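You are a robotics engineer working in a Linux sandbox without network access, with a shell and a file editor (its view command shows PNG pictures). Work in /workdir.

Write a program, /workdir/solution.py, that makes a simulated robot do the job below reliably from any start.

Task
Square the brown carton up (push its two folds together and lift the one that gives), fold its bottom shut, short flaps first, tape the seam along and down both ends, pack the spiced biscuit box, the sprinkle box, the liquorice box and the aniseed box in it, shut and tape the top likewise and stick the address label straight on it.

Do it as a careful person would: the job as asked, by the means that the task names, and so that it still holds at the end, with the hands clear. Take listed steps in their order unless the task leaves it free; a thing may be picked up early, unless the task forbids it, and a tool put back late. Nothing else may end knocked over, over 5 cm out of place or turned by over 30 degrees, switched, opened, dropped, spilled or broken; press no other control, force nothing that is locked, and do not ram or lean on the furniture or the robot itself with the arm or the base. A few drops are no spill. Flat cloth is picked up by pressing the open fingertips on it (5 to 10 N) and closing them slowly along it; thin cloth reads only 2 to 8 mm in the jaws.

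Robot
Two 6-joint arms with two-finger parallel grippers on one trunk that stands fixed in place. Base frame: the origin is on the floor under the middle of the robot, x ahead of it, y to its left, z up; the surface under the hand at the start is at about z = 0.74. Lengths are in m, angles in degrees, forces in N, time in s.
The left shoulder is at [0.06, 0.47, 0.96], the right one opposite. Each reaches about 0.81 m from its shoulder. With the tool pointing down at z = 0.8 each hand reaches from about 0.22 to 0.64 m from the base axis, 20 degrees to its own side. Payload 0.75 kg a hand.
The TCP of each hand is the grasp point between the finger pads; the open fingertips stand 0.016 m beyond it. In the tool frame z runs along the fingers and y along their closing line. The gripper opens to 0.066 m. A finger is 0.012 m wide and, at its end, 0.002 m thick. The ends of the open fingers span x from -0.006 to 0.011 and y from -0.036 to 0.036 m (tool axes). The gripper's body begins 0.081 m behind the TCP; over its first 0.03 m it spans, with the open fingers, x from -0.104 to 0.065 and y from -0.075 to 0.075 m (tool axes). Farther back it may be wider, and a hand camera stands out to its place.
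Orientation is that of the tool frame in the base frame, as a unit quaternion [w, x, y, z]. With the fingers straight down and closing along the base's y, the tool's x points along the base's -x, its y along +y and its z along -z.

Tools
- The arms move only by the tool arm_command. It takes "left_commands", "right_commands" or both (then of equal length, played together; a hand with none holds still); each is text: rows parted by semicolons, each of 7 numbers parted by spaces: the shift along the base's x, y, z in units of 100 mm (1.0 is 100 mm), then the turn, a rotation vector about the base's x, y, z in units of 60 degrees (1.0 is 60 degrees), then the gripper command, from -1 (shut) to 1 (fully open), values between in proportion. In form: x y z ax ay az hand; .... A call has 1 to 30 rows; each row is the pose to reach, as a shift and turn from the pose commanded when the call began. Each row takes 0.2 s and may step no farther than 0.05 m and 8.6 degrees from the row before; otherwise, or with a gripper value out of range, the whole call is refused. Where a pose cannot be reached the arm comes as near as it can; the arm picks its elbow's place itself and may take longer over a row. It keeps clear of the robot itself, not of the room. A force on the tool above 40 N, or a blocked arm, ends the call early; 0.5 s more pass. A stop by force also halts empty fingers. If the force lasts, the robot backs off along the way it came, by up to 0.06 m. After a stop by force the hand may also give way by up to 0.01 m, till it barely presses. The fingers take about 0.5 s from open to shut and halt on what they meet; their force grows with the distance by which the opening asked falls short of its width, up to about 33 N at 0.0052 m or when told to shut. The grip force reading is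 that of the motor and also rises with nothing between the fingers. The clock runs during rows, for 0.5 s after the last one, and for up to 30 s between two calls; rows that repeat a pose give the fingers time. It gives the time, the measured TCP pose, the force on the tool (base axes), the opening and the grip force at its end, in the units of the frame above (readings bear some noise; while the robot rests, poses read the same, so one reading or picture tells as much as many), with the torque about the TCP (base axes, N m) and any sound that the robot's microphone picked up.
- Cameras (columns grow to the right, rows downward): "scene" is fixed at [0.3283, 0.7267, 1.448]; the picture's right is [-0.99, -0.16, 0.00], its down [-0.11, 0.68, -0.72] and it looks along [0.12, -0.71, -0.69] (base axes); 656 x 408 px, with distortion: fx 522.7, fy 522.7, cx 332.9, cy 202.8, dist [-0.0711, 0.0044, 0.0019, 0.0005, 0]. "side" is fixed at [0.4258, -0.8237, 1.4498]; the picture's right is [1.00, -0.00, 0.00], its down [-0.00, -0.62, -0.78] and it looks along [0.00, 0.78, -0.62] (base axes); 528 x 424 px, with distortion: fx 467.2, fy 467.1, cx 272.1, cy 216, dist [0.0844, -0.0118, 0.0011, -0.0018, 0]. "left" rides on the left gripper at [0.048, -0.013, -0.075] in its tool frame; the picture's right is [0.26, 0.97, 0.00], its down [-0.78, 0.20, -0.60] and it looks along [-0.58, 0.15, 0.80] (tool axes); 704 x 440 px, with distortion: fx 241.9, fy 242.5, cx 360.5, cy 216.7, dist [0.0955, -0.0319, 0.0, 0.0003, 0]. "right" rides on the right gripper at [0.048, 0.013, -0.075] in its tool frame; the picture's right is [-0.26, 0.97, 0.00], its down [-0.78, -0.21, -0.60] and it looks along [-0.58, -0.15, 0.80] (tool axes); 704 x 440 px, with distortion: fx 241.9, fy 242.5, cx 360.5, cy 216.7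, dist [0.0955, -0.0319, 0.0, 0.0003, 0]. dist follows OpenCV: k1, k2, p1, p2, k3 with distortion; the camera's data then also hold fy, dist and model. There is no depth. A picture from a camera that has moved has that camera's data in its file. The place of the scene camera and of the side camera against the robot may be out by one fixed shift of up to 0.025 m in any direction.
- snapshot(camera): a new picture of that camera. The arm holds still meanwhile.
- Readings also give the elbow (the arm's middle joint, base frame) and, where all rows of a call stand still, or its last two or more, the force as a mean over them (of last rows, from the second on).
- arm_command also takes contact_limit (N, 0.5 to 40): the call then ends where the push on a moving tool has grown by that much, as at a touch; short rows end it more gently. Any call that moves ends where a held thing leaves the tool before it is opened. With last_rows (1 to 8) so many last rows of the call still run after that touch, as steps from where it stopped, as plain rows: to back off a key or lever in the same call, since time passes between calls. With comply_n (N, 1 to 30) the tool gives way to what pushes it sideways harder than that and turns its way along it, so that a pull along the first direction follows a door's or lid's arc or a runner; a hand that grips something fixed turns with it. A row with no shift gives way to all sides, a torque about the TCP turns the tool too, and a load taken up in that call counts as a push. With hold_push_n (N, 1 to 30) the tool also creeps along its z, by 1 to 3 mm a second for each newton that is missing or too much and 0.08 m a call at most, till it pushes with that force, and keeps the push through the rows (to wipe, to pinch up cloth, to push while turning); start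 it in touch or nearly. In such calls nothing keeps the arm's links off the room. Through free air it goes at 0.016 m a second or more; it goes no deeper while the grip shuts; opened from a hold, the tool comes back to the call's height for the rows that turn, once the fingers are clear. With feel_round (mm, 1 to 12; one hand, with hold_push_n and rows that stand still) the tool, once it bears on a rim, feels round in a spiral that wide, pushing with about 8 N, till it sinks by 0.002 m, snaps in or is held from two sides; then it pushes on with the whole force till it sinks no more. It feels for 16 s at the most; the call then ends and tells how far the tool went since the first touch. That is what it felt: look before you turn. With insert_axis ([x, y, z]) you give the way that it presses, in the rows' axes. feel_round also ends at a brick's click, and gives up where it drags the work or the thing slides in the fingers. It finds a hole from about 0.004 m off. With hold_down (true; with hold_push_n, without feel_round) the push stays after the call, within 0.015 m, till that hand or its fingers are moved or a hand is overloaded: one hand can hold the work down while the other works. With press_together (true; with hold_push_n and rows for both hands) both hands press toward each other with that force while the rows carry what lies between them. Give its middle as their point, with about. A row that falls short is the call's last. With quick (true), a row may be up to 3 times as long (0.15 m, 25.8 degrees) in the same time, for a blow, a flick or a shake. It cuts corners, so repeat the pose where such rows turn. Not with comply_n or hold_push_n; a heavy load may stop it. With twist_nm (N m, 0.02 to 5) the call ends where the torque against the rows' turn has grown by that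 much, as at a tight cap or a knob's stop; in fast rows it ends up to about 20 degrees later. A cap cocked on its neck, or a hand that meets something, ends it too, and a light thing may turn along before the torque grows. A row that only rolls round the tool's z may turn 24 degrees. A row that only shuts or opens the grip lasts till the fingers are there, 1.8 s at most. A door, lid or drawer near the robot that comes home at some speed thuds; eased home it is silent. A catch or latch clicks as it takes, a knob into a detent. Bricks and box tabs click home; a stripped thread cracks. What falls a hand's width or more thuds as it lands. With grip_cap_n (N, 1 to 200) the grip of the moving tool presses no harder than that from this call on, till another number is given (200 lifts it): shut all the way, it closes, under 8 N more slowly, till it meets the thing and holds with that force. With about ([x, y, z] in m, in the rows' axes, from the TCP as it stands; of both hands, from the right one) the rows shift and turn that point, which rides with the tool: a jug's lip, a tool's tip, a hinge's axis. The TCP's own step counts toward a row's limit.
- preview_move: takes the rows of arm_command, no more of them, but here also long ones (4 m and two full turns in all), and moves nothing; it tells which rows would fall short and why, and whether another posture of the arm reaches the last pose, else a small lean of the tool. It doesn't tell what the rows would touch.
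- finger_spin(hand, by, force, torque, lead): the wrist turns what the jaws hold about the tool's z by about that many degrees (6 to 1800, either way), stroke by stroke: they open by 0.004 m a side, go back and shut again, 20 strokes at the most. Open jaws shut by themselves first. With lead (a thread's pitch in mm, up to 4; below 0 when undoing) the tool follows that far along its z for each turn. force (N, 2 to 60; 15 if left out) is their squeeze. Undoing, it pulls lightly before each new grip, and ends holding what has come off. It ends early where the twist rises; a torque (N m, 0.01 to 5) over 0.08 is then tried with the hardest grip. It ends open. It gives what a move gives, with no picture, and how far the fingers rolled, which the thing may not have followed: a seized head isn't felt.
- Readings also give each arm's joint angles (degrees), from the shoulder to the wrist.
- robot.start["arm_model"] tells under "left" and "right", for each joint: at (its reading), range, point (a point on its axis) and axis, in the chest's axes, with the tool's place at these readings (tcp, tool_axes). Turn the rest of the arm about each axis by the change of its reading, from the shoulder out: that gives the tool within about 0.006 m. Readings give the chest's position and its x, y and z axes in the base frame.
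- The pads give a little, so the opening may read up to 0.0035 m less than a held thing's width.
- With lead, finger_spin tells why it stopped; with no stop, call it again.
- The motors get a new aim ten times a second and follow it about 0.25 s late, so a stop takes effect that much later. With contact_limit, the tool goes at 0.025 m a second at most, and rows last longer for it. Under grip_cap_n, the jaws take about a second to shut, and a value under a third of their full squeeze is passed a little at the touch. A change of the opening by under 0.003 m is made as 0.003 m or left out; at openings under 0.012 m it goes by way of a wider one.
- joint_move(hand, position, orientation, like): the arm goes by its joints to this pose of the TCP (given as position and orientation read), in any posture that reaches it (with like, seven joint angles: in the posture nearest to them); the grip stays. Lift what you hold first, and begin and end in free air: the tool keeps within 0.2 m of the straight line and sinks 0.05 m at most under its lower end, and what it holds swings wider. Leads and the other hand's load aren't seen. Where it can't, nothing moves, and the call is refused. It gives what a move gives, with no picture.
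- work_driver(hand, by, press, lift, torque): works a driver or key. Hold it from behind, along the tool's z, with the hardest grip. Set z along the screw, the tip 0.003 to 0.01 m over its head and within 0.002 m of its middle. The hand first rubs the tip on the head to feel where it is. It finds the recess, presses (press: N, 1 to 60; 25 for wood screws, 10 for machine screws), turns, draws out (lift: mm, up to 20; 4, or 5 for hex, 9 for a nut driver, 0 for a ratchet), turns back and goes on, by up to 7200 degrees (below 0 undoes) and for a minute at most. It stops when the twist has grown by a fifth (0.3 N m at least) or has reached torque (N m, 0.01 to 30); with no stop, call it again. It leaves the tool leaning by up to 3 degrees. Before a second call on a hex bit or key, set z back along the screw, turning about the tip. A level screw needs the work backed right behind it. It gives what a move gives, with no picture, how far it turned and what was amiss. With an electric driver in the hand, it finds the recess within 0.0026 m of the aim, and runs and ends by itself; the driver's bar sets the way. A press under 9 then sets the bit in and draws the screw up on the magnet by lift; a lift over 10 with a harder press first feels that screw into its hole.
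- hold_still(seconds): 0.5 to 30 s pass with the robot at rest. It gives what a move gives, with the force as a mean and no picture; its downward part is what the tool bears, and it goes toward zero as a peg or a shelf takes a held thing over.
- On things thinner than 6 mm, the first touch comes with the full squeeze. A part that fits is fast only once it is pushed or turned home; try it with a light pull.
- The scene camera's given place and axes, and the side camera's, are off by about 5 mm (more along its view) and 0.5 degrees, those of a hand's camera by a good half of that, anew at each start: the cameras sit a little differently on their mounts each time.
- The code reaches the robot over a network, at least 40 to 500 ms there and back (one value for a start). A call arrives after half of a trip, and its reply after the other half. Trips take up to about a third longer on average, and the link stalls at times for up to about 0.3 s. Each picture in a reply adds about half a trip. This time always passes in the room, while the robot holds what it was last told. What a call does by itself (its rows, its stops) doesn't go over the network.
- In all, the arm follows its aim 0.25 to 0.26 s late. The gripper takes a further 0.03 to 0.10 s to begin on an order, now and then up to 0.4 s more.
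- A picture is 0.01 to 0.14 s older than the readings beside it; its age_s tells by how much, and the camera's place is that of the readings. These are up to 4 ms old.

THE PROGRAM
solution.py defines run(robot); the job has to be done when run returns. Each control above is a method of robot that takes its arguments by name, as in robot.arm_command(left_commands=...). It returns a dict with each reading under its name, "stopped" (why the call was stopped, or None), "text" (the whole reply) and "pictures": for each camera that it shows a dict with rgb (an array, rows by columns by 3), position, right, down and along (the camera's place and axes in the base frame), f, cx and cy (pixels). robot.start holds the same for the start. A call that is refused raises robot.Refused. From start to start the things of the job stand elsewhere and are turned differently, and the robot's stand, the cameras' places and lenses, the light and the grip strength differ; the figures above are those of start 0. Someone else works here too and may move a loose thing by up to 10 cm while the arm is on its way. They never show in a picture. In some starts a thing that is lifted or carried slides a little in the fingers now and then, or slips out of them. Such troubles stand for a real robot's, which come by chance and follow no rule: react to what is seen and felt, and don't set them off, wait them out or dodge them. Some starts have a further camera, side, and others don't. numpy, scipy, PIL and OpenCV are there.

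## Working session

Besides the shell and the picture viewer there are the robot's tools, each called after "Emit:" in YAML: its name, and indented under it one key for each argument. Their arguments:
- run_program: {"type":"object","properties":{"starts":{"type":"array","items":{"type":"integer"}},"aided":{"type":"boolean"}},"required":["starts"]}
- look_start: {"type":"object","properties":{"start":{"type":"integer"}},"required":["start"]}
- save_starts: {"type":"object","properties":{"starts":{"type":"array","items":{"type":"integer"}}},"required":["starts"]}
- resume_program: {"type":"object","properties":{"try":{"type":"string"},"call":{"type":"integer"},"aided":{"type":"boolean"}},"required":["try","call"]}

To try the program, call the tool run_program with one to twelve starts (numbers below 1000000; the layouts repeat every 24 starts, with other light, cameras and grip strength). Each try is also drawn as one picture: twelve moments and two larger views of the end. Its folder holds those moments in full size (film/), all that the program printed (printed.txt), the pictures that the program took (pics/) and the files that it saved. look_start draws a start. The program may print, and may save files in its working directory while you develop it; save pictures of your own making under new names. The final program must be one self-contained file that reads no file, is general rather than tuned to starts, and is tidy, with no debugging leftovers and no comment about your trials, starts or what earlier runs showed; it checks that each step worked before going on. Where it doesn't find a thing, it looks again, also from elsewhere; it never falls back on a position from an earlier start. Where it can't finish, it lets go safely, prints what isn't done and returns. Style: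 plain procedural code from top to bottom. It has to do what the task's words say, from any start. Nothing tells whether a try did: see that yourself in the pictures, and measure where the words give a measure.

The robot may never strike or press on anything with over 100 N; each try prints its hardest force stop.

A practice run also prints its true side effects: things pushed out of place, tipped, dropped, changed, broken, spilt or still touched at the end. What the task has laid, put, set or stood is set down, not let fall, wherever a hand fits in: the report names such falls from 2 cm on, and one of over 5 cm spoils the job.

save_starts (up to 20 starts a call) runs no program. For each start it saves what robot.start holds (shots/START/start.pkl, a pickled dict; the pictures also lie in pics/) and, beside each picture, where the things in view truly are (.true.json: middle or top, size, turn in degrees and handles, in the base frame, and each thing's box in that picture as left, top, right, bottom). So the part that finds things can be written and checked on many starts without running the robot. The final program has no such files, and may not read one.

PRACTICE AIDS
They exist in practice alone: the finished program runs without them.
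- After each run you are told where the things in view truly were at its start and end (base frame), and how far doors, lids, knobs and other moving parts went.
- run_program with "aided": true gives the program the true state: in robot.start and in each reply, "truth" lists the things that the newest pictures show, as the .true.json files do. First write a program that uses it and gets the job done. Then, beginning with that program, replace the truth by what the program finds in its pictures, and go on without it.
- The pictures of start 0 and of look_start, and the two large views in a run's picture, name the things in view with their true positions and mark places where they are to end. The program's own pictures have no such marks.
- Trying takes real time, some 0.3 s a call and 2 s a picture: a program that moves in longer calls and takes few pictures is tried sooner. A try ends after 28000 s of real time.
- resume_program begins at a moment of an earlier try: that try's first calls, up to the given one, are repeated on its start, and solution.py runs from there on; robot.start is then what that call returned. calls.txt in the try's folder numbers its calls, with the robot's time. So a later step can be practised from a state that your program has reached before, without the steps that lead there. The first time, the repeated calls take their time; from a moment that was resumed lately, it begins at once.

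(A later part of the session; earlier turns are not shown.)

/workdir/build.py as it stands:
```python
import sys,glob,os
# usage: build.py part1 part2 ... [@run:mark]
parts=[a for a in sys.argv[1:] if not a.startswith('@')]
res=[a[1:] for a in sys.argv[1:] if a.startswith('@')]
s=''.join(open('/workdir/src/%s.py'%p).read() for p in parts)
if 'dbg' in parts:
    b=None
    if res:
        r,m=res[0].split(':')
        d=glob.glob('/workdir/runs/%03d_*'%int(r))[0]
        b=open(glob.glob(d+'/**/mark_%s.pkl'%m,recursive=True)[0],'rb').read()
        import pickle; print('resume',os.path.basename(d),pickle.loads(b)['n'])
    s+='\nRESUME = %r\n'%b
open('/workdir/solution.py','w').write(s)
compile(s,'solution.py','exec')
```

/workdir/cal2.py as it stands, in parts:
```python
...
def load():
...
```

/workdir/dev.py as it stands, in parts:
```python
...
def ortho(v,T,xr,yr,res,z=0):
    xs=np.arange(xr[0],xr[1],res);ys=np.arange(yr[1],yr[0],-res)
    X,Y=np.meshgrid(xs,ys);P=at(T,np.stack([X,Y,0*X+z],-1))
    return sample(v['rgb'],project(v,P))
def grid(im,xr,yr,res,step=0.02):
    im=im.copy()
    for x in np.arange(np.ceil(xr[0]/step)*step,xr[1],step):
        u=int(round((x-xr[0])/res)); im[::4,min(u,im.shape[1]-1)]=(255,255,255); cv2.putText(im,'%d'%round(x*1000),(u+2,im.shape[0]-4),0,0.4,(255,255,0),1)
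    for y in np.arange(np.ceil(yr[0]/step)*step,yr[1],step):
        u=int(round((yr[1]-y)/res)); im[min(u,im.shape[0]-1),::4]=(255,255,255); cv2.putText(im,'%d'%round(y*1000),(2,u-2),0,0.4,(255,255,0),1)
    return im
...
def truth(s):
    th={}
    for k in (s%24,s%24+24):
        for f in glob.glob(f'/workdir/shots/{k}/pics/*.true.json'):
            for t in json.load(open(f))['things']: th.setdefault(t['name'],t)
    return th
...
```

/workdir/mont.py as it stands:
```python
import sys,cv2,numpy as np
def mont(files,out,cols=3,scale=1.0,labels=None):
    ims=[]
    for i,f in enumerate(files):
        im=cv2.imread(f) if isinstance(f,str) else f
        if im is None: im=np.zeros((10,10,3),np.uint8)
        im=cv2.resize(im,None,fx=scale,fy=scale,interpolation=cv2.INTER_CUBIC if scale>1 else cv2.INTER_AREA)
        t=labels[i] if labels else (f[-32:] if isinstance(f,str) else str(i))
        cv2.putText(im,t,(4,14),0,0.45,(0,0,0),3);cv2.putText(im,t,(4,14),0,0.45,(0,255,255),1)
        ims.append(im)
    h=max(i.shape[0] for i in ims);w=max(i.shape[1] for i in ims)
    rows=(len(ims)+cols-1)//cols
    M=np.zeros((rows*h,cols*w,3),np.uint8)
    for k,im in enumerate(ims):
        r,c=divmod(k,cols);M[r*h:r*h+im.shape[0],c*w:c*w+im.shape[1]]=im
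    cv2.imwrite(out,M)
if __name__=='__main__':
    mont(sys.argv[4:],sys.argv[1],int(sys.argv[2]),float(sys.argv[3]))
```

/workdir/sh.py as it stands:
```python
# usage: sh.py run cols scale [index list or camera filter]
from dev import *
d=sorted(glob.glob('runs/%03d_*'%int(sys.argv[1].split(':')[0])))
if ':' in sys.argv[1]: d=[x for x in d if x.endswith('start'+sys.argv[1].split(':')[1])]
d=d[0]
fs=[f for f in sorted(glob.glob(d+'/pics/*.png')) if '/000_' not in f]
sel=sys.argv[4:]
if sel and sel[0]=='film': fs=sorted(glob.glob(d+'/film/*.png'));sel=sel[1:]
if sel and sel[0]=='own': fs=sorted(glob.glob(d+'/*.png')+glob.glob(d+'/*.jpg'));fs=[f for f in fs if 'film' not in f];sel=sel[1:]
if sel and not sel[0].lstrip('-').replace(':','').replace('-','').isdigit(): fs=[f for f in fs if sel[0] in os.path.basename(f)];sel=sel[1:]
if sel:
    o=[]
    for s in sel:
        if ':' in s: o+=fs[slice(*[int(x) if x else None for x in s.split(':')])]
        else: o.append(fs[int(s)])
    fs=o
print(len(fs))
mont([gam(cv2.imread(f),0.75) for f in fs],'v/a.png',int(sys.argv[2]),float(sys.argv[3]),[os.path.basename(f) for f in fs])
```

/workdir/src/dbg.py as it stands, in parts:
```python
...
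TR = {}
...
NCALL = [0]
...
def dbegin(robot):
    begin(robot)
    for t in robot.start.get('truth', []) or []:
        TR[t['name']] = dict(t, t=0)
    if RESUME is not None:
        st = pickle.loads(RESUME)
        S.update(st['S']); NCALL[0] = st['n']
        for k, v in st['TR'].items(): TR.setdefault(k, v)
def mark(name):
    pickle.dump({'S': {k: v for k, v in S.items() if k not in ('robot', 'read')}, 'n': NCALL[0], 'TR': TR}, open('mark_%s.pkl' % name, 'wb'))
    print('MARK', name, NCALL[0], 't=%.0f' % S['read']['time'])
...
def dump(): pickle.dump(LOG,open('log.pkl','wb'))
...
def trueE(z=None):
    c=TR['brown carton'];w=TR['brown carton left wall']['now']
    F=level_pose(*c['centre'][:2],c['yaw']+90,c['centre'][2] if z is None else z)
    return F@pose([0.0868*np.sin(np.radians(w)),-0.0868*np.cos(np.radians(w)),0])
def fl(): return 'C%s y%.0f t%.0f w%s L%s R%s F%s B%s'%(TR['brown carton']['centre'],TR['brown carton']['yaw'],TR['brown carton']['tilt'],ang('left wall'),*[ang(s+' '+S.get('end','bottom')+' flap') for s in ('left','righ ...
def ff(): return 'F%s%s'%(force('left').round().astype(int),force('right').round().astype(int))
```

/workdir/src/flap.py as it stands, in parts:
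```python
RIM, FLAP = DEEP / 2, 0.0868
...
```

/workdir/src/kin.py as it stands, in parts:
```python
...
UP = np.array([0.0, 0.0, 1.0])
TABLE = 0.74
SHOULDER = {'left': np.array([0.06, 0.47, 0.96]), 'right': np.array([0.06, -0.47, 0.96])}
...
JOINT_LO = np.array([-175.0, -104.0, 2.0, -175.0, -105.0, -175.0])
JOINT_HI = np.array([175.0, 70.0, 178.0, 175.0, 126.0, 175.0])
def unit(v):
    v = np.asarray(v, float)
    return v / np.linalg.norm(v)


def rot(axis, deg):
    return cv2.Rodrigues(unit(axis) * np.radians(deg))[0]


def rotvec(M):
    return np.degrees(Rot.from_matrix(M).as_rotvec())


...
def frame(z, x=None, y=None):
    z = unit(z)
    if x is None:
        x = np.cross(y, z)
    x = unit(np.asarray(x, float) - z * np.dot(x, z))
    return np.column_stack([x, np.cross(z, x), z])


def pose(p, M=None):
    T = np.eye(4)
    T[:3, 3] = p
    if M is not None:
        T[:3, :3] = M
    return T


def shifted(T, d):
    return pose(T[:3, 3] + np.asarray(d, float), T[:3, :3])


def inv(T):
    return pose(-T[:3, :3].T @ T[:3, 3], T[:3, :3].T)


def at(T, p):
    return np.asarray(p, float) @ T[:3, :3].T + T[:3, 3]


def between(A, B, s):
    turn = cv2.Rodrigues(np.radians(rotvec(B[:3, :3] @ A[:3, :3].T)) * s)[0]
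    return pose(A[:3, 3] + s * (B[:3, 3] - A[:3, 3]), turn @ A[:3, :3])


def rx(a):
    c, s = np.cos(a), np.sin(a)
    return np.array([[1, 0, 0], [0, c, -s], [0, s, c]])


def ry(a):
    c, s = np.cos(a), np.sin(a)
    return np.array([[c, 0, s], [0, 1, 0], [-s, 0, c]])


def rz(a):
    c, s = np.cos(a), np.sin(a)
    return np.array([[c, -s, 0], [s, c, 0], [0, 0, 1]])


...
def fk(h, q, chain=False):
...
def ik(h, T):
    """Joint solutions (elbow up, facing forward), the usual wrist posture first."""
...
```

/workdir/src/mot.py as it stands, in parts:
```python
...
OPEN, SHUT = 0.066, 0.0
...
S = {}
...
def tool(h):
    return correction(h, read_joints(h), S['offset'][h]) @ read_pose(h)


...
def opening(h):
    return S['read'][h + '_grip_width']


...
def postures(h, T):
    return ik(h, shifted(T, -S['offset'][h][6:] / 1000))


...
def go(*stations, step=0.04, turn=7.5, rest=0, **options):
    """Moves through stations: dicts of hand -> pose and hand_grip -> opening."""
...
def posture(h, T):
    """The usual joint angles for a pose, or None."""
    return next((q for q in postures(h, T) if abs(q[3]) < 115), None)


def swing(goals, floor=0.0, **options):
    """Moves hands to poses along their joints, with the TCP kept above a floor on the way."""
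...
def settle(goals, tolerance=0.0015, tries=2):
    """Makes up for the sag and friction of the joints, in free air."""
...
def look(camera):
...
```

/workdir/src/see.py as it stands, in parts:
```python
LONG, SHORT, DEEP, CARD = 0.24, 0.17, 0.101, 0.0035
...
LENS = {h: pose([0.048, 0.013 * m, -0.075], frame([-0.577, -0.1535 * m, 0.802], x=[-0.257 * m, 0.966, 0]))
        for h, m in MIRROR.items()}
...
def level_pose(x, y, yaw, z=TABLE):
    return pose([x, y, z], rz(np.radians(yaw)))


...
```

View /workdir/v/a.png

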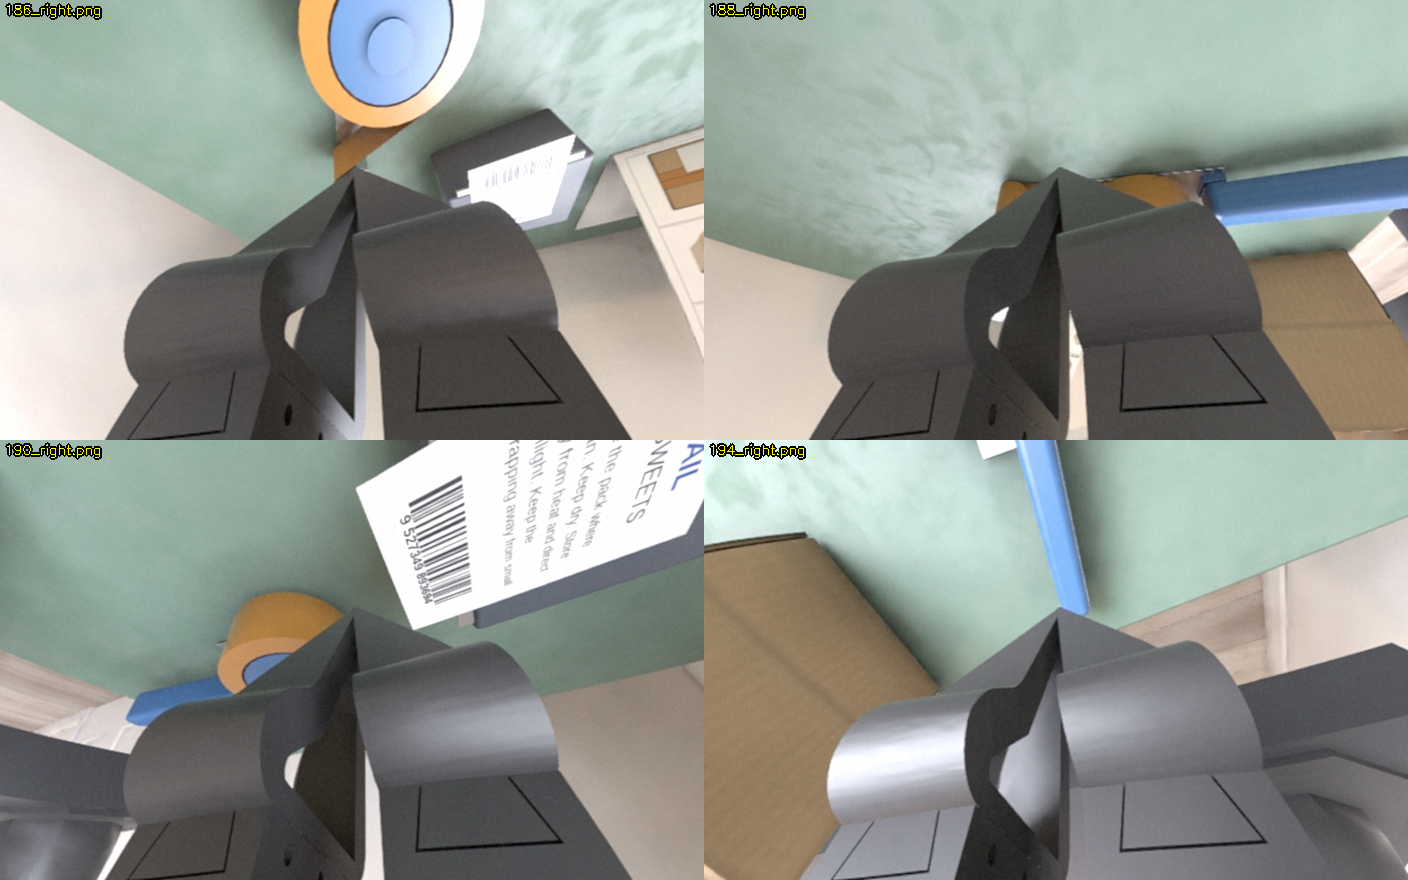

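```bash
cd /workdir && python3 -c "
from dev import *
for s in range(24):
    t=truth(s)
    if 'blue tape gun' in t: print(s,t['blue tape gun']);break
"
cat >> src/see.py <<'EOF'


def sighting(h, place, target, dip=15):
    """The handiest pose from which a hand's camera at a place sees the target clear of its fingers."""
    best = (1e9, None)
    for roll in range(0, 360, 15):
        sight = frame(np.subtract(target, place), x=rz(np.radians(roll))[:, 0]) @ rx(np.radians(-dip))
        T = pose(place, sight) @ inv(LENS[h])
        q = posture(h, T)
        if q is not None and 12 < q[4] < 115:
            best = min(best, (np.abs(q - S['q'][h]).sum() + 200 * T[2, 2], roll, T))
    return best[-1]
EOF
cat > src/e3.py <<'EOF'
def run(robot):
    dbegin(robot)
    G=level_pose(0.459,-0.393,-10)
    go({'right_grip':OPEN})
    for p,t in (([0.11,-0.04,0.2],[0.11,-0.035,0.03]),([0.08,-0.16,0.16],[0.12,-0.04,0.03]),([0.13,-0.13,0.17],[0.13,-0.04,0.03]),([-0.06,-0.03,0.2],[-0.04,-0.02,0.03])):
        T=sighting('right',at(G,p),at(G,t))
        if T is None: print('no',p);continue
        swing({'right':T},floor=0.85,rest=1);v=look('right');pickle.dump(v,open('view%d.pkl'%NCALL[0],'wb'))
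    print(TR['blue tape gun'])
EOF
python3 build.py kin cam mot see dbg start sq stand flap e3 @56:creased
```

```text
1 {'name': 'blue tape gun', 'centre': [0.412, -0.384, 0.769], 'size': [0.307, 0.125, 0.058], 'yaw': 1.0, 'tilt': 0, 'foot_top_z': [0.74, 0.798], 'handles': [[0.319, -0.402, 0.769]], 'box': [296, 76, 396, 112]}
resume 056_start18 139
```

Emit:
resume_program:
  try: "056_start18"
  call: 139
  aided: true

```text
start 18: the program ran to its end; ended at 376 s after 9 calls; force stops 0; side effects: none; picture: runs/057_start18/film.png
truly, at the start (base frame, m): brown carton middle [0.45, 0.035, 0.742], turned -90.0 degrees; spiced biscuit box middle [0.371, 0.256, 0.76], turned 163.0 degrees; brown carton inside top [0.405, 0.035, 0.828], turned -90.0 degrees; sprinkle box middle [0.468, 0.392, 0.76], turned 17.0 degrees; liquorice box middle [0.609, 0.355, 0.755], turned 0.0 degrees; aniseed box middle [0.637, 0.107, 0.756], turned -41.0 degrees; address label middle [0.665, -0.32, 0.815], turned -90.0 degrees; brown carton front bottom flap middle [0.356, 0.035, 0.742], turned to 0.0 degrees (shut 90.0, open 0.0); brown carton back bottom flap middle [0.356, -0.135, 0.752], turned to 0.0 degrees (shut 90.0, open 0.0); brown carton left bottom flap middle [0.36, 0.07, 0.749], turned to 0.0 degrees (shut 90.0, open 0.0); brown carton right bottom flap middle [0.36, -0.17, 0.745], turned to -0.0 degrees (shut 90.0, open 0.0); brown carton back wall middle [0.45, -0.135, 0.752], turned to 178.0 degrees (shut 90.0, open 0.0); brown carton left wall middle [0.45, 0.07, 0.749], turned to 2.0 degrees (shut 90.0, open 0.0); brown carton right wall middle [0.45, -0.17, 0.745], turned to 2.0 degrees (shut 90.0, open 0.0); brown carton left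 top flap middle [0.54, 0.07, 0.749], turned to 0.0 degrees (shut 90.0, open 0.0); brown carton front top flap middle [0.544, 0.035, 0.742], turned to 0.0 degrees (shut 90.0, open 0.0)
truly, at the end (base frame, m): brown carton middle [0.279, -0.074, 0.876], turned -93.0 degrees; spiced biscuit box middle [0.371, 0.256, 0.76], turned 163.0 degrees; brown carton inside top [0.366, -0.079, 0.921], turned -93.0 degrees; sprinkle box middle [0.468, 0.392, 0.76], turned 17.0 degrees; liquorice box middle [0.609, 0.355, 0.755], turned 0.0 degrees; aniseed box middle [0.639, 0.107, 0.756], turned -42.0 degrees; address label middle [0.665, -0.32, 0.815], turned -90.0 degrees; blue tape gun middle [0.459, -0.393, 0.769], turned -10.0 degrees; brown carton right wall middle [0.359, -0.201, 0.876], turned to 89.2 degrees (shut 90.0, open 0.0); brown carton right top flap middle [0.359, -0.201, 0.787], turned to 0.0 degrees (shut 90.0, open 0.0); brown carton right bottom flap middle [0.362, -0.158, 0.925], turned to 87.7 degrees (shut 90.0, open 0.0); label feeder middle [0.691, -0.32, 0.777], turned -90.0 degrees; brown carton back wall middle [0.452, -0.086, 0.876], turned to 90.8 degrees (shut 90.0, open 0.0); brown carton back top flap middle [0.453, -0.086, 0.783], turned to -0.0 degrees (shut 90.0, open 0.0); brown carton left wall middle [0.373, 0.042, 0.876], turned to 89.2 degrees (shut 90.0, open 0.0); brown carton back bottom flap middle [0.422, -0.084, 0.957], turned to 45.8 degrees (shut 90.0, open 0.0)
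truly, parts that move: brown carton front bottom flap turns from 90 (shut) to 0 (open) degrees: 0 at the start, -0.6 to 87.6 on the way, 44.7 at the end; brown carton back bottom flap turns from 90 (shut) to 0 (open) degrees: 0 at the start, -0.2 to 90.3 on the way, 45.8 at the end; brown carton left bottom flap turns from 90 (shut) to 0 (open) degrees: 0 at the start, 0 to 90 on the way, 87.6 at the end; brown carton right bottom flap turns from 90 (shut) to 0 (open) degrees: -0 at the start, -0 to 90 on the way, 87.7 at the end; brown carton back wall turns from 90 (shut) to 0 (open) degrees: 178 at the start, 89.8 to 178 on the way, 90.8 at the end; brown carton left wall turns from 90 (shut) to 0 (open) degrees: 2 at the start, 2 to 90.2 on the way, 89.2 at the end; brown carton right wall turns from 90 (shut) to 0 (open) degrees: 2 at the start, 2 to 90.2 on the way, 89.2 at the end; brown carton left top flap turns from 90 (shut) to 0 (open) degrees: 0 at the start, 0 to 0 on the way, 0 at the end
{'name': 'blue tape gun', 'centre': [0.459, -0.393, 0.769], 'size': [0.307, 0.125, 0.058], 'yaw': -10.0, 'tilt': 0, 'foot_top_z': [0.74, 0.798], 'handles': [[0.364, -0.394, 0.769]], 't': 148}
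```

```bash
cd /workdir && python3 sh.py 57 2 1.0 right
```

```text
4
```

View /workdir/v/a.png

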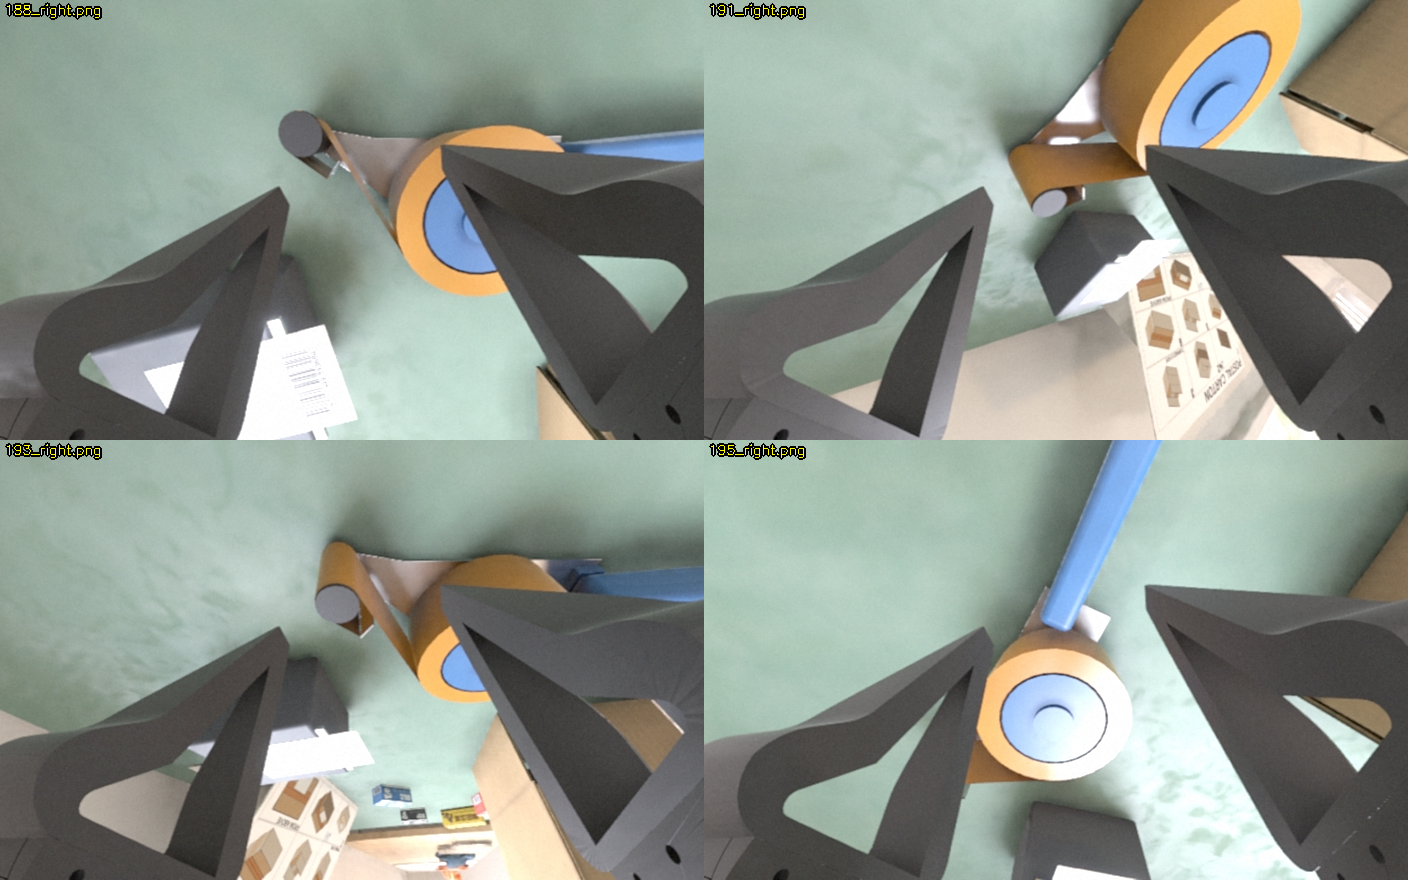

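```bash
cd /workdir && cat > t.py <<'EOF'
from dev import *
G=pose([0.459,-0.393,0.74],rz(np.radians(-10)))
ims=[]
for f in sorted(glob.glob('runs/057*/view*.pkl'))[:3]:
    v=pickle.load(open(f,'rb'))
    xr,yr=(0.06,0.18),(-0.08,0.04)
    ims.append(grid(ortho(v,G,xr,yr,0.00026,0.054)[:,:,::-1].copy(),xr,yr,0.00026))
    print(at(inv(G),v['T'][:3,3]))
mont(ims,'v/a.png',3,1.0)
EOF
python3 t.py
```

```text
[ 0.1107 -0.0419  0.1999]
[ 0.0783 -0.1578  0.1546]
[ 0.1301 -0.128   0.1668]
```

View /workdir/v/a.png

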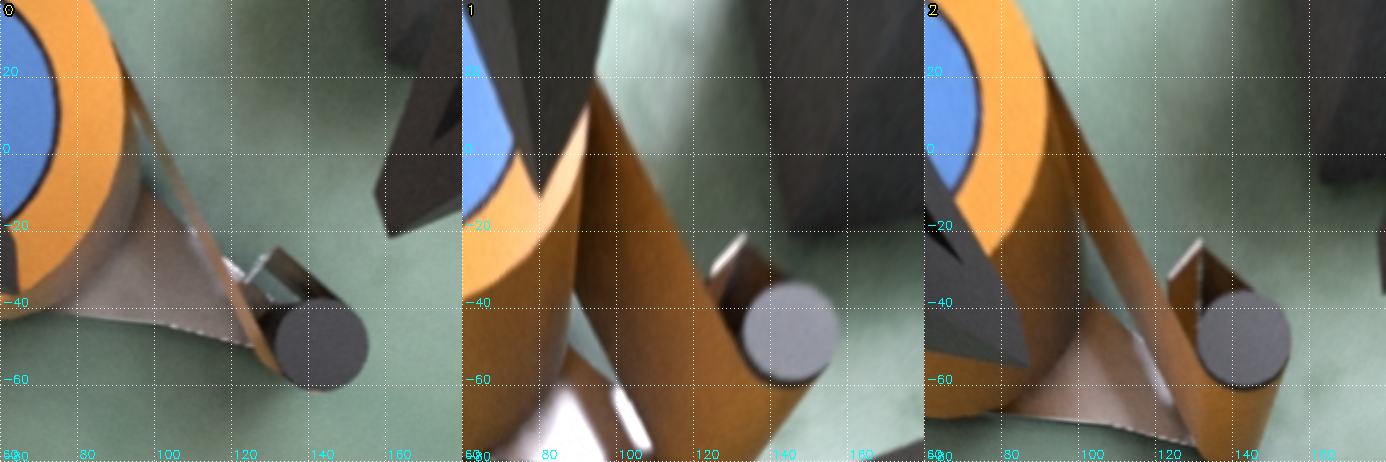

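```bash
cd /workdir && cat > t.py <<'EOF'
from dev import *
import itertools
ROLLER=np.array([0.143,-0.049,0.0])
def gun_pose(E,y,z,eps):
    e=np.radians(eps); X=-np.array([0,np.cos(e),np.sin(e)]); Z=np.array([-1.,0,0])
    M=np.column_stack([X,np.cross(Z,X),Z])
    return E@pose(np.array([0,y,z])-M@ROLLER,M)
def grip(beta,flip,X=-0.05):
    b=np.radians(beta)
    return pose([X,-0.016,-0.005],frame([np.sin(b),0,-np.cos(b)],x=[flip,0,0]))
path=[(-0.136,-0.06,100),(-0.136,0.012,100),(-0.06,0.012,90),(0.05,0.012,70),(0.136,0.012,45),(0.136,-0.06,35),(0.14,-0.06,65)]
def score(x,y,psi,beta,flip,rim):
    E=pose([x,y,rim],rz(np.radians(psi)))
    Ts=[gun_pose(E,*p)@grip(beta,flip) for p in path]
    Ts=[between(a,b,s) for a,b in zip(Ts,Ts[1:]) for s in (0,0.5)]+[Ts[-1]]
    best=(-9,None)
    for q in ik('right',Ts[0]):
        Q=[q];m=9
        for T in Ts:
            s=ik('right',T)
            if not s: m=-9;break
            q2=min(s,key=lambda a:np.abs(a-Q[-1]).sum())
            if np.abs(q2-Q[-1]).max()>50: m=-9;break
            Q.append(q2)
            w=fk('right',q2,True)[2]
            m=min(m,(0.59-np.linalg.norm(w-SHOULDER['right']))/0.05,(np.minimum(q2-JOINT_LO,JOINT_HI-q2)).min()/15,(abs(q2[4])-8)/15,max(w[0]-0.2,w[2]-0.9)/0.03)
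        if m>best[0]: best=(m,np.array(Q))
    return best
for psi in (0,15,30,45,90):
  R=[]
  for x,y,beta,flip in itertools.product((0.33,0.38,0.43),(-0.08,-0.14,-0.2),(-20,0,20,35),(1,-1)):
    a=score(x,y,psi,beta,flip,0.932);b=score(x,y,psi,beta,flip,0.848)
    R.append((round(min(a[0],b[0]),2),x,y,beta,flip,a[1]))
  R.sort(key=lambda r:-r[0])
  print('psi',psi,[r[:5] for r in R[:4]],[r[:5] for r in R if r[2]==-0.08][:2],[r[:5] for r in R if r[4]==-1][:2])
  if R[0][5] is not None: print(R[0][5][[1,5,9,11,13]].round().astype(int).tolist())
EOF
python3 t.py | sed 's/np.float64//g'
```

```text
psi 0 [((0.81), 0.43, -0.2, -20, -1), ((0.57), 0.38, -0.2, 0, 1), ((0.57), 0.38, -0.2, 0, -1), ((0.41), 0.33, -0.2, 0, 1)] [(-9, 0.33, -0.08, -20, 1), (-9, 0.33, -0.08, -20, -1)] [((0.81), 0.43, -0.2, -20, -1), ((0.57), 0.38, -0.2, 0, -1)]
[[23, 2, 152, -155, 86, -1], [43, -6, 136, -137, 73, -33], [68, 37, 75, -119, 64, -104], [69, 48, 72, -121, 65, -106], [67, 36, 89, -124, 76, -72]]
psi 15 [((0.86), 0.38, -0.2, 0, 1), ((0.86), 0.43, -0.2, 0, 1), ((0.85), 0.33, -0.14, 0, 1), ((0.85), 0.33, -0.14, 0, -1)] [((-0.11), 0.43, -0.08, -20, 1), ((-0.11), 0.43, -0.08, -20, -1)] [((0.85), 0.33, -0.14, 0, -1), ((0.36), 0.38, -0.14, 0, -1)]
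[[8, -17, 151, -11, -44, 18], [40, -25, 139, 49, -34, -44], [82, 25, 84, 82, -68, -114], [83, 38, 83, 78, -71, -113], [79, 20, 102, 75, -68, -80]]
psi 30 [((0.86), 0.33, -0.08, 0, 1), ((0.86), 0.33, -0.14, 0, 1), ((0.86), 0.38, -0.08, 0, 1), ((0.86), 0.38, -0.14, 0, 1)] [((0.86), 0.33, -0.08, 0, 1), ((0.86), 0.38, -0.08, 0, 1)] [((-0.45), 0.33, -0.08, -20, -1), (-9, 0.33, -0.08, 0, -1)]
[[30, -8, 142, 0, -44, 10], [55, -14, 129, 48, -35, -42], [93, 34, 70, 83, -63, -120], [94, 46, 67, 79, -66, -120], [89, 28, 90, 75, -63, -84]]
psi 45 [((0.86), 0.33, -0.08, 0, 1), ((0.86), 0.38, -0.08, 0, 1), ((0.86), 0.38, -0.14, 0, 1), ((0.86), 0.43, -0.08, 0, 1)] [((0.86), 0.33, -0.08, 0, 1), ((0.86), 0.38, -0.08, 0, 1)] [(-9, 0.33, -0.08, -20, -1), (-9, 0.33, -0.08, 0, -1)]
[[22, 3, 129, -33, -47, 34], [43, -11, 126, -4, -25, 4], [96, 19, 94, 72, -55, -106], [98, 31, 94, 66, -61, -103], [91, 16, 108, 61, -55, -71]]
psi 90 [((0.86), 0.33, -0.08, 0, 1), ((0.78), 0.33, -0.14, 0, 1), ((0.5), 0.38, -0.14, 0, 1), ((0.5), 0.38, -0.14, 0, -1)] [((0.86), 0.33, -0.08, 0, 1), ((0.16), 0.38, -0.08, 0, 1)] [((0.5), 0.38, -0.14, 0, -1), ((0.28), 0.43, -0.2, -20, -1)]
[[22, 37, 73, -82, -69, 78], [28, 14, 96, -80, -64, 68], [84, -23, 144, -12, -32, -35], [92, -5, 152, 2, -58, -56], [68, -13, 146, -30, -47, -3]]
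```

```bash
cd /workdir && cat > t2.py <<'EOF'
exec(open('t.py').read().split('for psi in')[0])
for s in range(24):
    t=truth(s);g=t.get('blue tape gun');l=t.get('address label');c=t['brown carton']
    print(s,c['centre'][:2],c['yaw']+90,g and (g['centre'][:2],g['yaw']),l and (l['centre'][:2],l['yaw']),end=' | ' if s%2==0 else '\n')
path[:]=[(-0.136,-0.055,95),(-0.136,0.012,95),(-0.06,0.012,85),(0.05,0.012,70),(0.136,0.012,50),(0.136,-0.05,42),(0.14,-0.05,65)]
for y in (-0.06,-0.09,-0.12):
  for flip in (-1,1):
    R=[]
    for x,psi,beta in itertools.product((0.32,0.35,0.38,0.41),(0,10,20,30,40),(-25,-12,0,12)):
      a=score(x,y,psi,beta,flip,0.932);b=score(x,y,psi,beta,flip,0.848)
      R.append((float(round(min(a[0],b[0]),2)),x,psi,beta))
    R.sort(key=lambda r:-r[0]);print(y,flip,R[:6])
EOF
python3 t2.py
```

```text
0 [0.339, -0.108] 2.0 None ([0.635, -0.374], -123.0) | 1 [0.443, -0.025] 0.0 ([0.412, -0.384], 1.0) ([0.705, -0.366], -78.0)
2 [0.4, -0.065] 0.0 ([0.409, -0.493], -10.0) ([0.615, -0.42], -90.0) | 3 [0.4, -0.06] 2.0 ([0.414, -0.456], 4.0) ([0.663, -0.327], -79.0)
4 [0.35, 0.015] 24.0 ([0.366, -0.365], -1.0) ([0.588, -0.298], -98.0) | 5 [0.377, -0.022] 8.0 None ([0.596, -0.334], -103.0)
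6 [0.322, 0.048] -8.0 None ([0.606, -0.348], -110.0) | 7 [0.496, -0.112] -5.0 ([0.541, -0.518], -12.0) ([0.771, -0.378], -94.0)
8 [0.391, -0.021] -11.0 ([0.358, -0.486], -3.0) ([0.581, -0.33], -74.0) | 9 [0.4, 0.085] 0.0 ([0.409, -0.343], -10.0) ([0.615, -0.27], -90.0)
10 [0.4, 0.085] 0.0 ([0.409, -0.343], -10.0) ([0.615, -0.27], -90.0) | 11 [0.362, 0.106] 9.0 ([0.444, -0.3], -10.0) ([0.676, -0.27], -86.0)
12 [0.286, -0.036] 0.0 ([0.35, -0.4], -14.0) ([0.641, -0.363], -111.0) | 13 [0.38, -0.07] 10.0 ([0.378, -0.461], -27.0) ([0.627, -0.367], -111.0)
14 [0.371, 0.051] -4.0 ([0.407, -0.356], -11.0) ([0.629, -0.337], -78.0) | 15 [0.405, 0.013] 13.0 ([0.396, -0.373], -10.0) ([0.713, -0.361], -97.0)
16 [0.353, 0.138] 3.0 None ([0.683, -0.199], -123.0) | 17 [0.462, -0.078] 1.0 None ([0.665, -0.37], -90.0)
18 [0.45, 0.035] 0.0 None ([0.665, -0.32], -90.0) | 19 [0.413, -0.062] 15.0 None ([0.725, -0.326], -117.0)
20 [0.333, -0.134] 16.0 None ([0.648, -0.446], -110.0) | 21 [0.315, 0.009] -9.0 None ([0.673, -0.388], -75.0)
22 [0.4, 0.085] 0.0 ([0.409, -0.343], -10.0) ([0.615, -0.27], -90.0) | 23 [0.365, -0.104] -11.0 ([0.359, -0.493], -10.0) ([0.565, -0.42], -90.0)
-0.06 -1 [(0.61, 0.32, 20, -12), (0.59, 0.35, 20, -12), (0.54, 0.38, 20, -12), (0.45, 0.41, 20, -12), (0.4, 0.32, 30, -12), (0.38, 0.32, 30, 0)]
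-0.06 1 [(1.19, 0.32, 40, 0), (1.16, 0.35, 40, 0), (1.14, 0.38, 40, 0), (1.05, 0.41, 40, 0), (0.99, 0.35, 30, 0), (0.98, 0.38, 30, 0)]
-0.09 -1 [(0.79, 0.32, 20, -12), (0.79, 0.35, 20, -12), (0.74, 0.38, 20, -12), (0.59, 0.32, 20, 0), (0.59, 0.35, 20, 0), (0.55, 0.38, 20, 0)]
-0.09 1 [(1.23, 0.38, 30, 0), (1.2, 0.35, 30, 0), (1.18, 0.35, 40, 0), (1.18, 0.41, 30, 0), (1.17, 0.32, 30, 0), (1.16, 0.32, 40, 0)]
-0.12 -1 [(0.94, 0.32, 20, 0), (0.79, 0.32, 10, -12), (0.79, 0.32, 20, -12), (0.79, 0.35, 10, -12), (0.79, 0.38, 10, -12), (0.68, 0.41, 10, -12)]
-0.12 1 [(1.19, 0.32, 20, 0), (1.19, 0.35, 30, 0), (1.18, 0.35, 20, 0), (1.18, 0.38, 30, 0), (1.17, 0.41, 30, 0), (1.16, 0.41, 40, 0)]
```

```bash
cd /workdir && cat > src/tape.py <<'EOF'


ROLLER = np.array([0.143, -0.049, 0.0])
TOP = 0.0525
ON_HANDLE = pose([-0.05, -0.016, -0.005], frame([-0.1, 0, -1], x=[-1, 0, 0]))


def gun_at(E, along, height, raised):
    """The gun across the seam of the carton E, with its roller's axis there and its handle raised by an angle."""
    a = np.radians(raised)
    M = frame([-1, 0, 0], x=[0, -np.cos(a), -np.sin(a)])
    return E @ pose([0, along, TOP + height] - M @ ROLLER, M)


def on_both_flaps(E, along, height):
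    M = frame([0, -0.574, -0.819], x=[0, 1, 0])
    return E @ pose([0, along, TOP + height] - M @ [0.008, 0, 0.016], M)
EOF
python3 - <<'EOF'
import re
s=open('/workdir/src/mot.py').read()
s=s.replace('''    return next((q for q in postures(h, T) if abs(q[3]) < 115), None)''','''    return min(postures(h, T), key=lambda q: abs(q[3]) + 150 * (q[4] < 0), default=None)''')
open('/workdir/src/mot.py','w').write(s)
EOF
cat >> src/dbg.py <<'EOF'
def gunpose():
    g=TR['blue tape gun'];c=np.array(g['centre']);T=tool('right')@inv(ON_HANDLE)
    d=unit(c-np.array(g['handles'][0]));Z=unit(T[:3,2]-d*(d@T[:3,2]))
    X=rot(Z,-np.degrees(np.arctan2(0.0175,0.0935)))@d
    return pose(c,frame(Z,x=X))
def gs():
    if TR['blue tape gun']['t']!=NCALL[0]: return 'gun~'
    D=inv(tool('right')@inv(ON_HANDLE))@gunpose()
    return 'gun d%s r%s tilt%s w%.1f'%((D[:3,3]*1000).round().astype(int),rotvec(D[:3,:3]).round(1),TR['blue tape gun']['tilt'],opening('right')*1000)
EOF
cat > src/e3.py <<'EOF'
def run(robot):
    dbegin(robot)
    E=trueE(TABLE+0.1365);E2=level_pose(0.37,-0.09,20,TABLE+0.1365)
    F=pose([SHORT/2+CARD/2,0,RIM],ry(np.radians(-46)))@pose([0,-0.03,FLAP-0.014],frame([0,0.4,-1],x=[0,1,0]))
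    H=E@F
    swing({'right':shifted(H,-0.06*H[:3,2])},floor=1.03);go({'right_grip':0.03,'rows':3},{'right':H,'step':0.015},rest=1);settle({'right':H});go({'right_grip':0,'rows':4})
    go({'right':E2@F},step=0.01,turn=3,rest=2);print(fl())
    H=E2@F;go({'right_grip':0.03,'rows':3},{'right':shifted(H,-0.06*H[:3,2])});print(fl(),trueE()[:3,3])
    G=level_pose(0.459,-0.393,-10,0.769);H=G@ON_HANDLE
    swing({'right':shifted(H,0.1*UP)},floor=1.0);go({'right_grip':0.05,'rows':2},{'right':H,'step':0.02},rest=1);settle({'right':H})
    look('right');go({'right_grip':0,'rows':5});print(gs(),ff())
    go({'right':shifted(H,0.03*UP)},step=0.01,rest=2);print(gs(),ff())
    go({'right':shifted(H,0.2*UP)},step=0.02,rest=2);print(gs(),ff());look('right')
    E=trueE(TABLE+0.1365)
    T=gun_at(E,-0.17,0.03,95)@ON_HANDLE
    print(postures('right',T),S['q']['right'])
    mark('gun')
EOF
python3 build.py kin cam mot see dbg start sq stand flap tape e3 @56:creased
```

```text
resume 056_start18 139
```

Emit:
resume_program:
  try: "056_start18"
  call: 139
  aided: true

```text
start 18: the program ran to its end; ended at 396 s after 16 calls; force stops 4, the hardest at 57 N; side effects: parcel back bottom is still touched; picture: runs/058_start18/film.png
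truly, at the start (base frame, m): brown carton middle [0.45, 0.035, 0.742], turned -90.0 degrees; spiced biscuit box middle [0.371, 0.256, 0.76], turned 163.0 degrees; brown carton inside top [0.405, 0.035, 0.828], turned -90.0 degrees; sprinkle box middle [0.468, 0.392, 0.76], turned 17.0 degrees; liquorice box middle [0.609, 0.355, 0.755], turned 0.0 degrees; aniseed box middle [0.637, 0.107, 0.756], turned -41.0 degrees; address label middle [0.665, -0.32, 0.815], turned -90.0 degrees; brown carton front bottom flap middle [0.356, 0.035, 0.742], turned to 0.0 degrees (shut 90.0, open 0.0); brown carton back bottom flap middle [0.356, -0.135, 0.752], turned to 0.0 degrees (shut 90.0, open 0.0); brown carton left bottom flap middle [0.36, 0.07, 0.749], turned to 0.0 degrees (shut 90.0, open 0.0); brown carton right bottom flap middle [0.36, -0.17, 0.745], turned to -0.0 degrees (shut 90.0, open 0.0); brown carton back wall middle [0.45, -0.135, 0.752], turned to 178.0 degrees (shut 90.0, open 0.0); brown carton left wall middle [0.45, 0.07, 0.749], turned to 2.0 degrees (shut 90.0, open 0.0); brown carton right wall middle [0.45, -0.17, 0.745], turned to 2.0 degrees (shut 90.0, open 0.0); brown carton left top flap middle [0.54, 0.07, 0.749], turned to 0.0 degrees (shut 90.0, open 0.0); brown carton front top flap middle [0.544, 0.035, 0.742], turned to 0.0 degrees (shut 90.0, open 0.0)
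truly, at the end (base frame, m): brown carton middle [0.25, -0.295, 0.876], turned -80.0 degrees; spiced biscuit box middle [0.371, 0.256, 0.76], turned 163.0 degrees; brown carton inside top [0.336, -0.28, 0.921], turned -80.0 degrees; sprinkle box middle [0.468, 0.392, 0.76], turned 17.0 degrees; liquorice box middle [0.609, 0.355, 0.755], turned 0.0 degrees; aniseed box middle [0.639, 0.107, 0.756], turned -42.0 degrees; address label middle [0.665, -0.32, 0.815], turned -90.0 degrees; brown carton right bottom flap middle [0.351, -0.361, 0.924], turned to 89.0 degrees (shut 90.0, open 0.0); brown carton right wall middle [0.357, -0.404, 0.876], turned to 87.7 degrees (shut 90.0, open 0.0); brown carton back bottom flap middle [0.386, -0.278, 0.95], turned to 57.6 degrees (shut 90.0, open 0.0); brown carton back wall middle [0.422, -0.272, 0.876], turned to 92.3 degrees (shut 90.0, open 0.0); brown carton front bottom flap middle [0.28, -0.29, 0.958], turned to 44.3 degrees (shut 90.0, open 0.0); brown carton right top flap middle [0.357, -0.402, 0.786], turned to 1.9 degrees (shut 90.0, open 0.0); brown carton left bottom flap middle [0.321, -0.206, 0.924], turned to 88.8 degrees (shut 90.0, open 0.0); blue tape gun middle [0.466, -0.417, 0.769], turned 0.0 degrees; brown carton back top flap middle [0.425, -0.271, 0.783], turned to -3.0 degrees (shut 90.0, open 0.0)
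truly, parts that move: brown carton front bottom flap turns from 90 (shut) to 0 (open) degrees: 0 at the start, 0 to 57.6 on the way, 44.3 at the end; brown carton back bottom flap turns from 90 (shut) to 0 (open) degrees: 0 at the start, 0 to 90.3 on the way, 57.6 at the end; brown carton left bottom flap turns from 90 (shut) to 0 (open) degrees: 0 at the start, 0 to 90 on the way, 88.8 at the end; brown carton right bottom flap turns from 90 (shut) to 0 (open) degrees: -0 at the start, -0 to 90 on the way, 89 at the end; brown carton back wall turns from 90 (shut) to 0 (open) degrees: 178 at the start, 90.6 to 178 on the way, 92.3 at the end; brown carton left wall turns from 90 (shut) to 0 (open) degrees: 2 at the start, 2 to 89.4 on the way, 87.9 at the end; brown carton right wall turns from 90 (shut) to 0 (open) degrees: 2 at the start, 2 to 89.4 on the way, 87.7 at the end; brown carton left top flap turns from 90 (shut) to 0 (open) degrees: 0 at the start, 0 to 0 on the way, 0 at the end
  TEXT 145 right hand out of reach, approached as far as the arm can: row 8 (row 8: joint 4 at its end (1 is at the shoulder); short by 0.003 m and 4.0 degrees)
C[0.28, -0.109, 0.876] y-77 t90 w89 L87 R88 F45 B47
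  TEXT 146 right hand out of reach, approached as far as the arm can: row 4 (row 4: joint 4 at its end (1 is at the shoulder); short by 0.011 m and 2.0 degrees)
C[0.264, -0.114, 0.876] y-79 t90 w89 L87 R87 F45 B46 [ 0.3494 -0.0983  0.876 ]
  STOP 147 stopped in row 22 (right hand): the force on the tool passed its limit at 57 N (the readings are from after the stop); the commanded pose is now the measured one
  STOP 148 stopped in row 7 (right hand): the force on the tool passed its limit at 53 N (the readings are from after the stop); the commanded pose is now the measured one
  STOP 150 stopped in row 2 (right hand): the force on the tool passed its limit at 55 N (the readings are from after the stop); the commanded pose is now the measured one
gun~ F[ 0 -1 -1][2 1 2]
  STOP 153 stopped in row 8 (right hand): the force on the tool passed its limit at 45 N (the readings are from after the stop); the commanded pose is now the measured one
gun~ F[-1  0  0][1 0 3]
gun d[   5  -28 -210] r[-0.3  1.1  9.6] tilt0 w0.0 F[-1  0 -1][ 0  1 -3]
[array([-23.8698, -37.5148, 148.1345, 125.1525,  42.0232,  55.2919]), array([ -23.8698,  -37.5148,  148.1345,  -54.8475,  -42.0232, -124.7081])] [10.5369  7.0979 99.825   2.0419 78.4341 20.0339]
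MARK gun 155 t=395
```

```bash
cd /workdir && sed -n '/^def run/,/^RESUME/p' runs/038_start18/solution.py | grep -v '^RESUME' | cut -c1-260; cut -c1-160 runs/038_start18/printed.txt; sed -n '/^def run/,/^RESUME/p' runs/047_start18/solution.py | grep -v '^RESUME' | cut -c1-260; cut -c1-160 runs/047_start18/printed.txt
```

```text
def run(robot):
    dbegin(robot)
    C=S['C']
    print(push_folds(C,0.008));show('open')
    go(on_arc(C,30,0.008),on_arc(C,38,0.005),on_arc(C,46,0.005),on_arc(C,55,0.005),step=0.006);show(55)
    D=level_pose(0.35,-0.095,0)
    go(*[on_arc(between(C,D,s),55,0.005) for s in (0.33,0.66,1)],step=0.012,turn=3)
    C=S['C']=D;show('slid')
    go(*[on_arc(C,a) for a in range(60,101,8)],step=0.008);show(100)
    go({'right':on_arc(C,103,0.003,0.005)['right']},step=0.004,rest=2)
    go({'left':shifted(S['aim']['left'],[0,0.03,0.005]),'step':0.005},{'left':shifted(S['aim']['left'],[0,0.11,0.15])},{'left':shifted(S['aim']['left'],[0,0.25,0.25])});show('out')
    for a in (120,132,142):
        go(*[{'right':on_arc(C,b,0.0,0.003)['right']} for b in (a-6,a)],step=0.008,rest=2);show(a)
    go(*[{'right':on_arc(C,b,0.0,0.0)['right']} for b in range(135,75,-8)],step=0.008)
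    go({'right':shifted(S['aim']['right'],[0,-0.04,0.06])});show('free')
    mark('square')

True
open l [  2 122   4] F[-2 15 10] r [   1 -280   57] F[ -1 -12  -3] w 19 0 [0.453, 0.038, 0.742] -90.0
55 l [  7 125   8] F[3 4 6] r [   2 -226  133] F[-4 -6  1] w 51 1 [0.457, 0.04, 0.743] -91.0
slid l [ 19 133   7] F[-1 14  9] r [   2 -221  132] F[ 4 -2  1] w 50 1 [0.37, -0.082, 0.743] -90.0
100 l [ 15 130  11] F[2 5 5] r [   2 -100  173] F[-4 -4 12] w 97 2 [0.368, -0.085, 0.746] -89.0
out l [  1 370 255] F[ 0  1 -4] r [  2 -87 172] F[-2  0 17] w 99 0 [0.368, -0.085, 0.742] -89.0
120 l [  1 370 256] F[ 0  0 -4] r [ -2 -38 156] F[-1  3 14] w 117 1 [0.368, -0.086, 0.743] -89.0
132 l [  1 370 257] F[ 0  0 -2] r [  0 -20 125] F[ -5 -10   6] w 135 0 [0.368, -0.112, 0.742] -90.0
142 l [  1 370 257] F[ 0  0 -3] r [  5  -5 125] F[-4 -9 31] w 135 0 [0.373, -0.097, 0.742] -90.0
free l [  2 370 258] F[ 0  0 -2] r [  -3 -201  218] F[ 0  1 -2] w 135~ 0 [0.366, -0.125, 0.742] -90.0
MARK square 65 t=118
def run(robot):
    dbegin(robot)
    c=TR['brown carton']
    T=level_pose(c['centre'][0],c['centre'][1]-0.013,0,TABLE+0.0885)
    swing({'left':REST['left']},floor=0.95)
    stand_up(T,level_pose(0.38,-0.08,0))
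    swing({'right':REST['right']},floor=1.05)
    look('scene');print(cs())
    print([TR['brown carton '+n]['centre'] for n in ('left wall','right wall','back wall') if 'brown carton '+n in TR])
    mark('stood')

at C[0.366, -0.125, 0.742] y-90 t0 wall L86 R86 | bot L0.0 R-0. r p[ 0.251 -0.138  0.922] e[-1  0  1] r[-0.1 -0.1  0.3] F[-1 -4  2] w65.9
grip C[0.356, -0.122, 0.747] y-91 t5 wall L83 R83 | bot L0.0 R-0.0 F0.8 B-14.0 | top L0.0 R-0.0 F0.2~ B0.1 r p[ 0.253 -0.139  0.947] e[ 1 -1  2] r[-0.1 -0.7  0.
10 C[0.308, -0.11, 0.781] y-91 t19 wall L83 R83 | b -10.6 .996] e[ 1 -1  3] r[-0.  -0.6  0.1] F[ 0  0 -2] w2.9
20 C[0.261, -0.099, 0.815] y-91 t35 wall L82 R82 |  -5.8 .032] e[ 0 -2  2] r[-0.1 -0.4 -0. ] F[ 0  0 -4] w2.5
30 C[0.224, -0.091, 0.849] y-91 t49 wall L82 R82 |  -2.4 .056] e[-1 -2 -1] r[-0.1 -0.3 -0.3] F[-2 -4 -3] w2.5
40 C[0.209, -0.082, 0.875] y-90 t59 wall L82 R82 |  -2.4 .07 ] e[-2 -1  0] r[-0.1 -0.2  0.2] F[-3 -4 -3] w2.5
50 C[0.2, -0.072, 0.892] y-91 t68 wall L82 R82 | bo -2.4 .071] e[-2 -1  0] r[-0.3 -0.3 -0.1] F[-3 -4 -4] w2.5
60 C[0.193, -0.063, 0.902] y-90 t77 wall L82 R82 |  -2.4 .06 ] e[-1 -2  0] r[-0.4 -0.4 -0.1] F[-4 -4 -4] w2.5
70 C[0.23, -0.062, 0.897] y-91 t80 wall L82 R82 | b -2.4 .047] e[-2 -1  0] r[-0.4 -0.1 -0.2] F[-4 -5 -4] w2.5
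80 C[0.266, -0.062, 0.886] y-91 t83 wall L82 R82 |  -2.4 .027] e[-1 -2  1] r[-0.1 -0.2 -0.3] F[-5 -5 -3] w2.5
90 C[0.293, -0.062, 0.878] y-90 t90 wall L82 R82 |  0.0 .   ] e[-2 -2  2] r[-0.   0.  -0.1] F[-8 -5 -3] w2.5
C[0.293, -0.062, 0.876] y-91 t90 wall L82 R82 | bot L0.0 R-0.0 F-0.0 B0.0 | top L0.0~ R0.0 F0.2~ B0.2~
[[0.38, 0.048, 0.876], [0.377, -0.196, 0.876], [0.465, -0.086, 0.876]]
MARK stood 81 t=147
```

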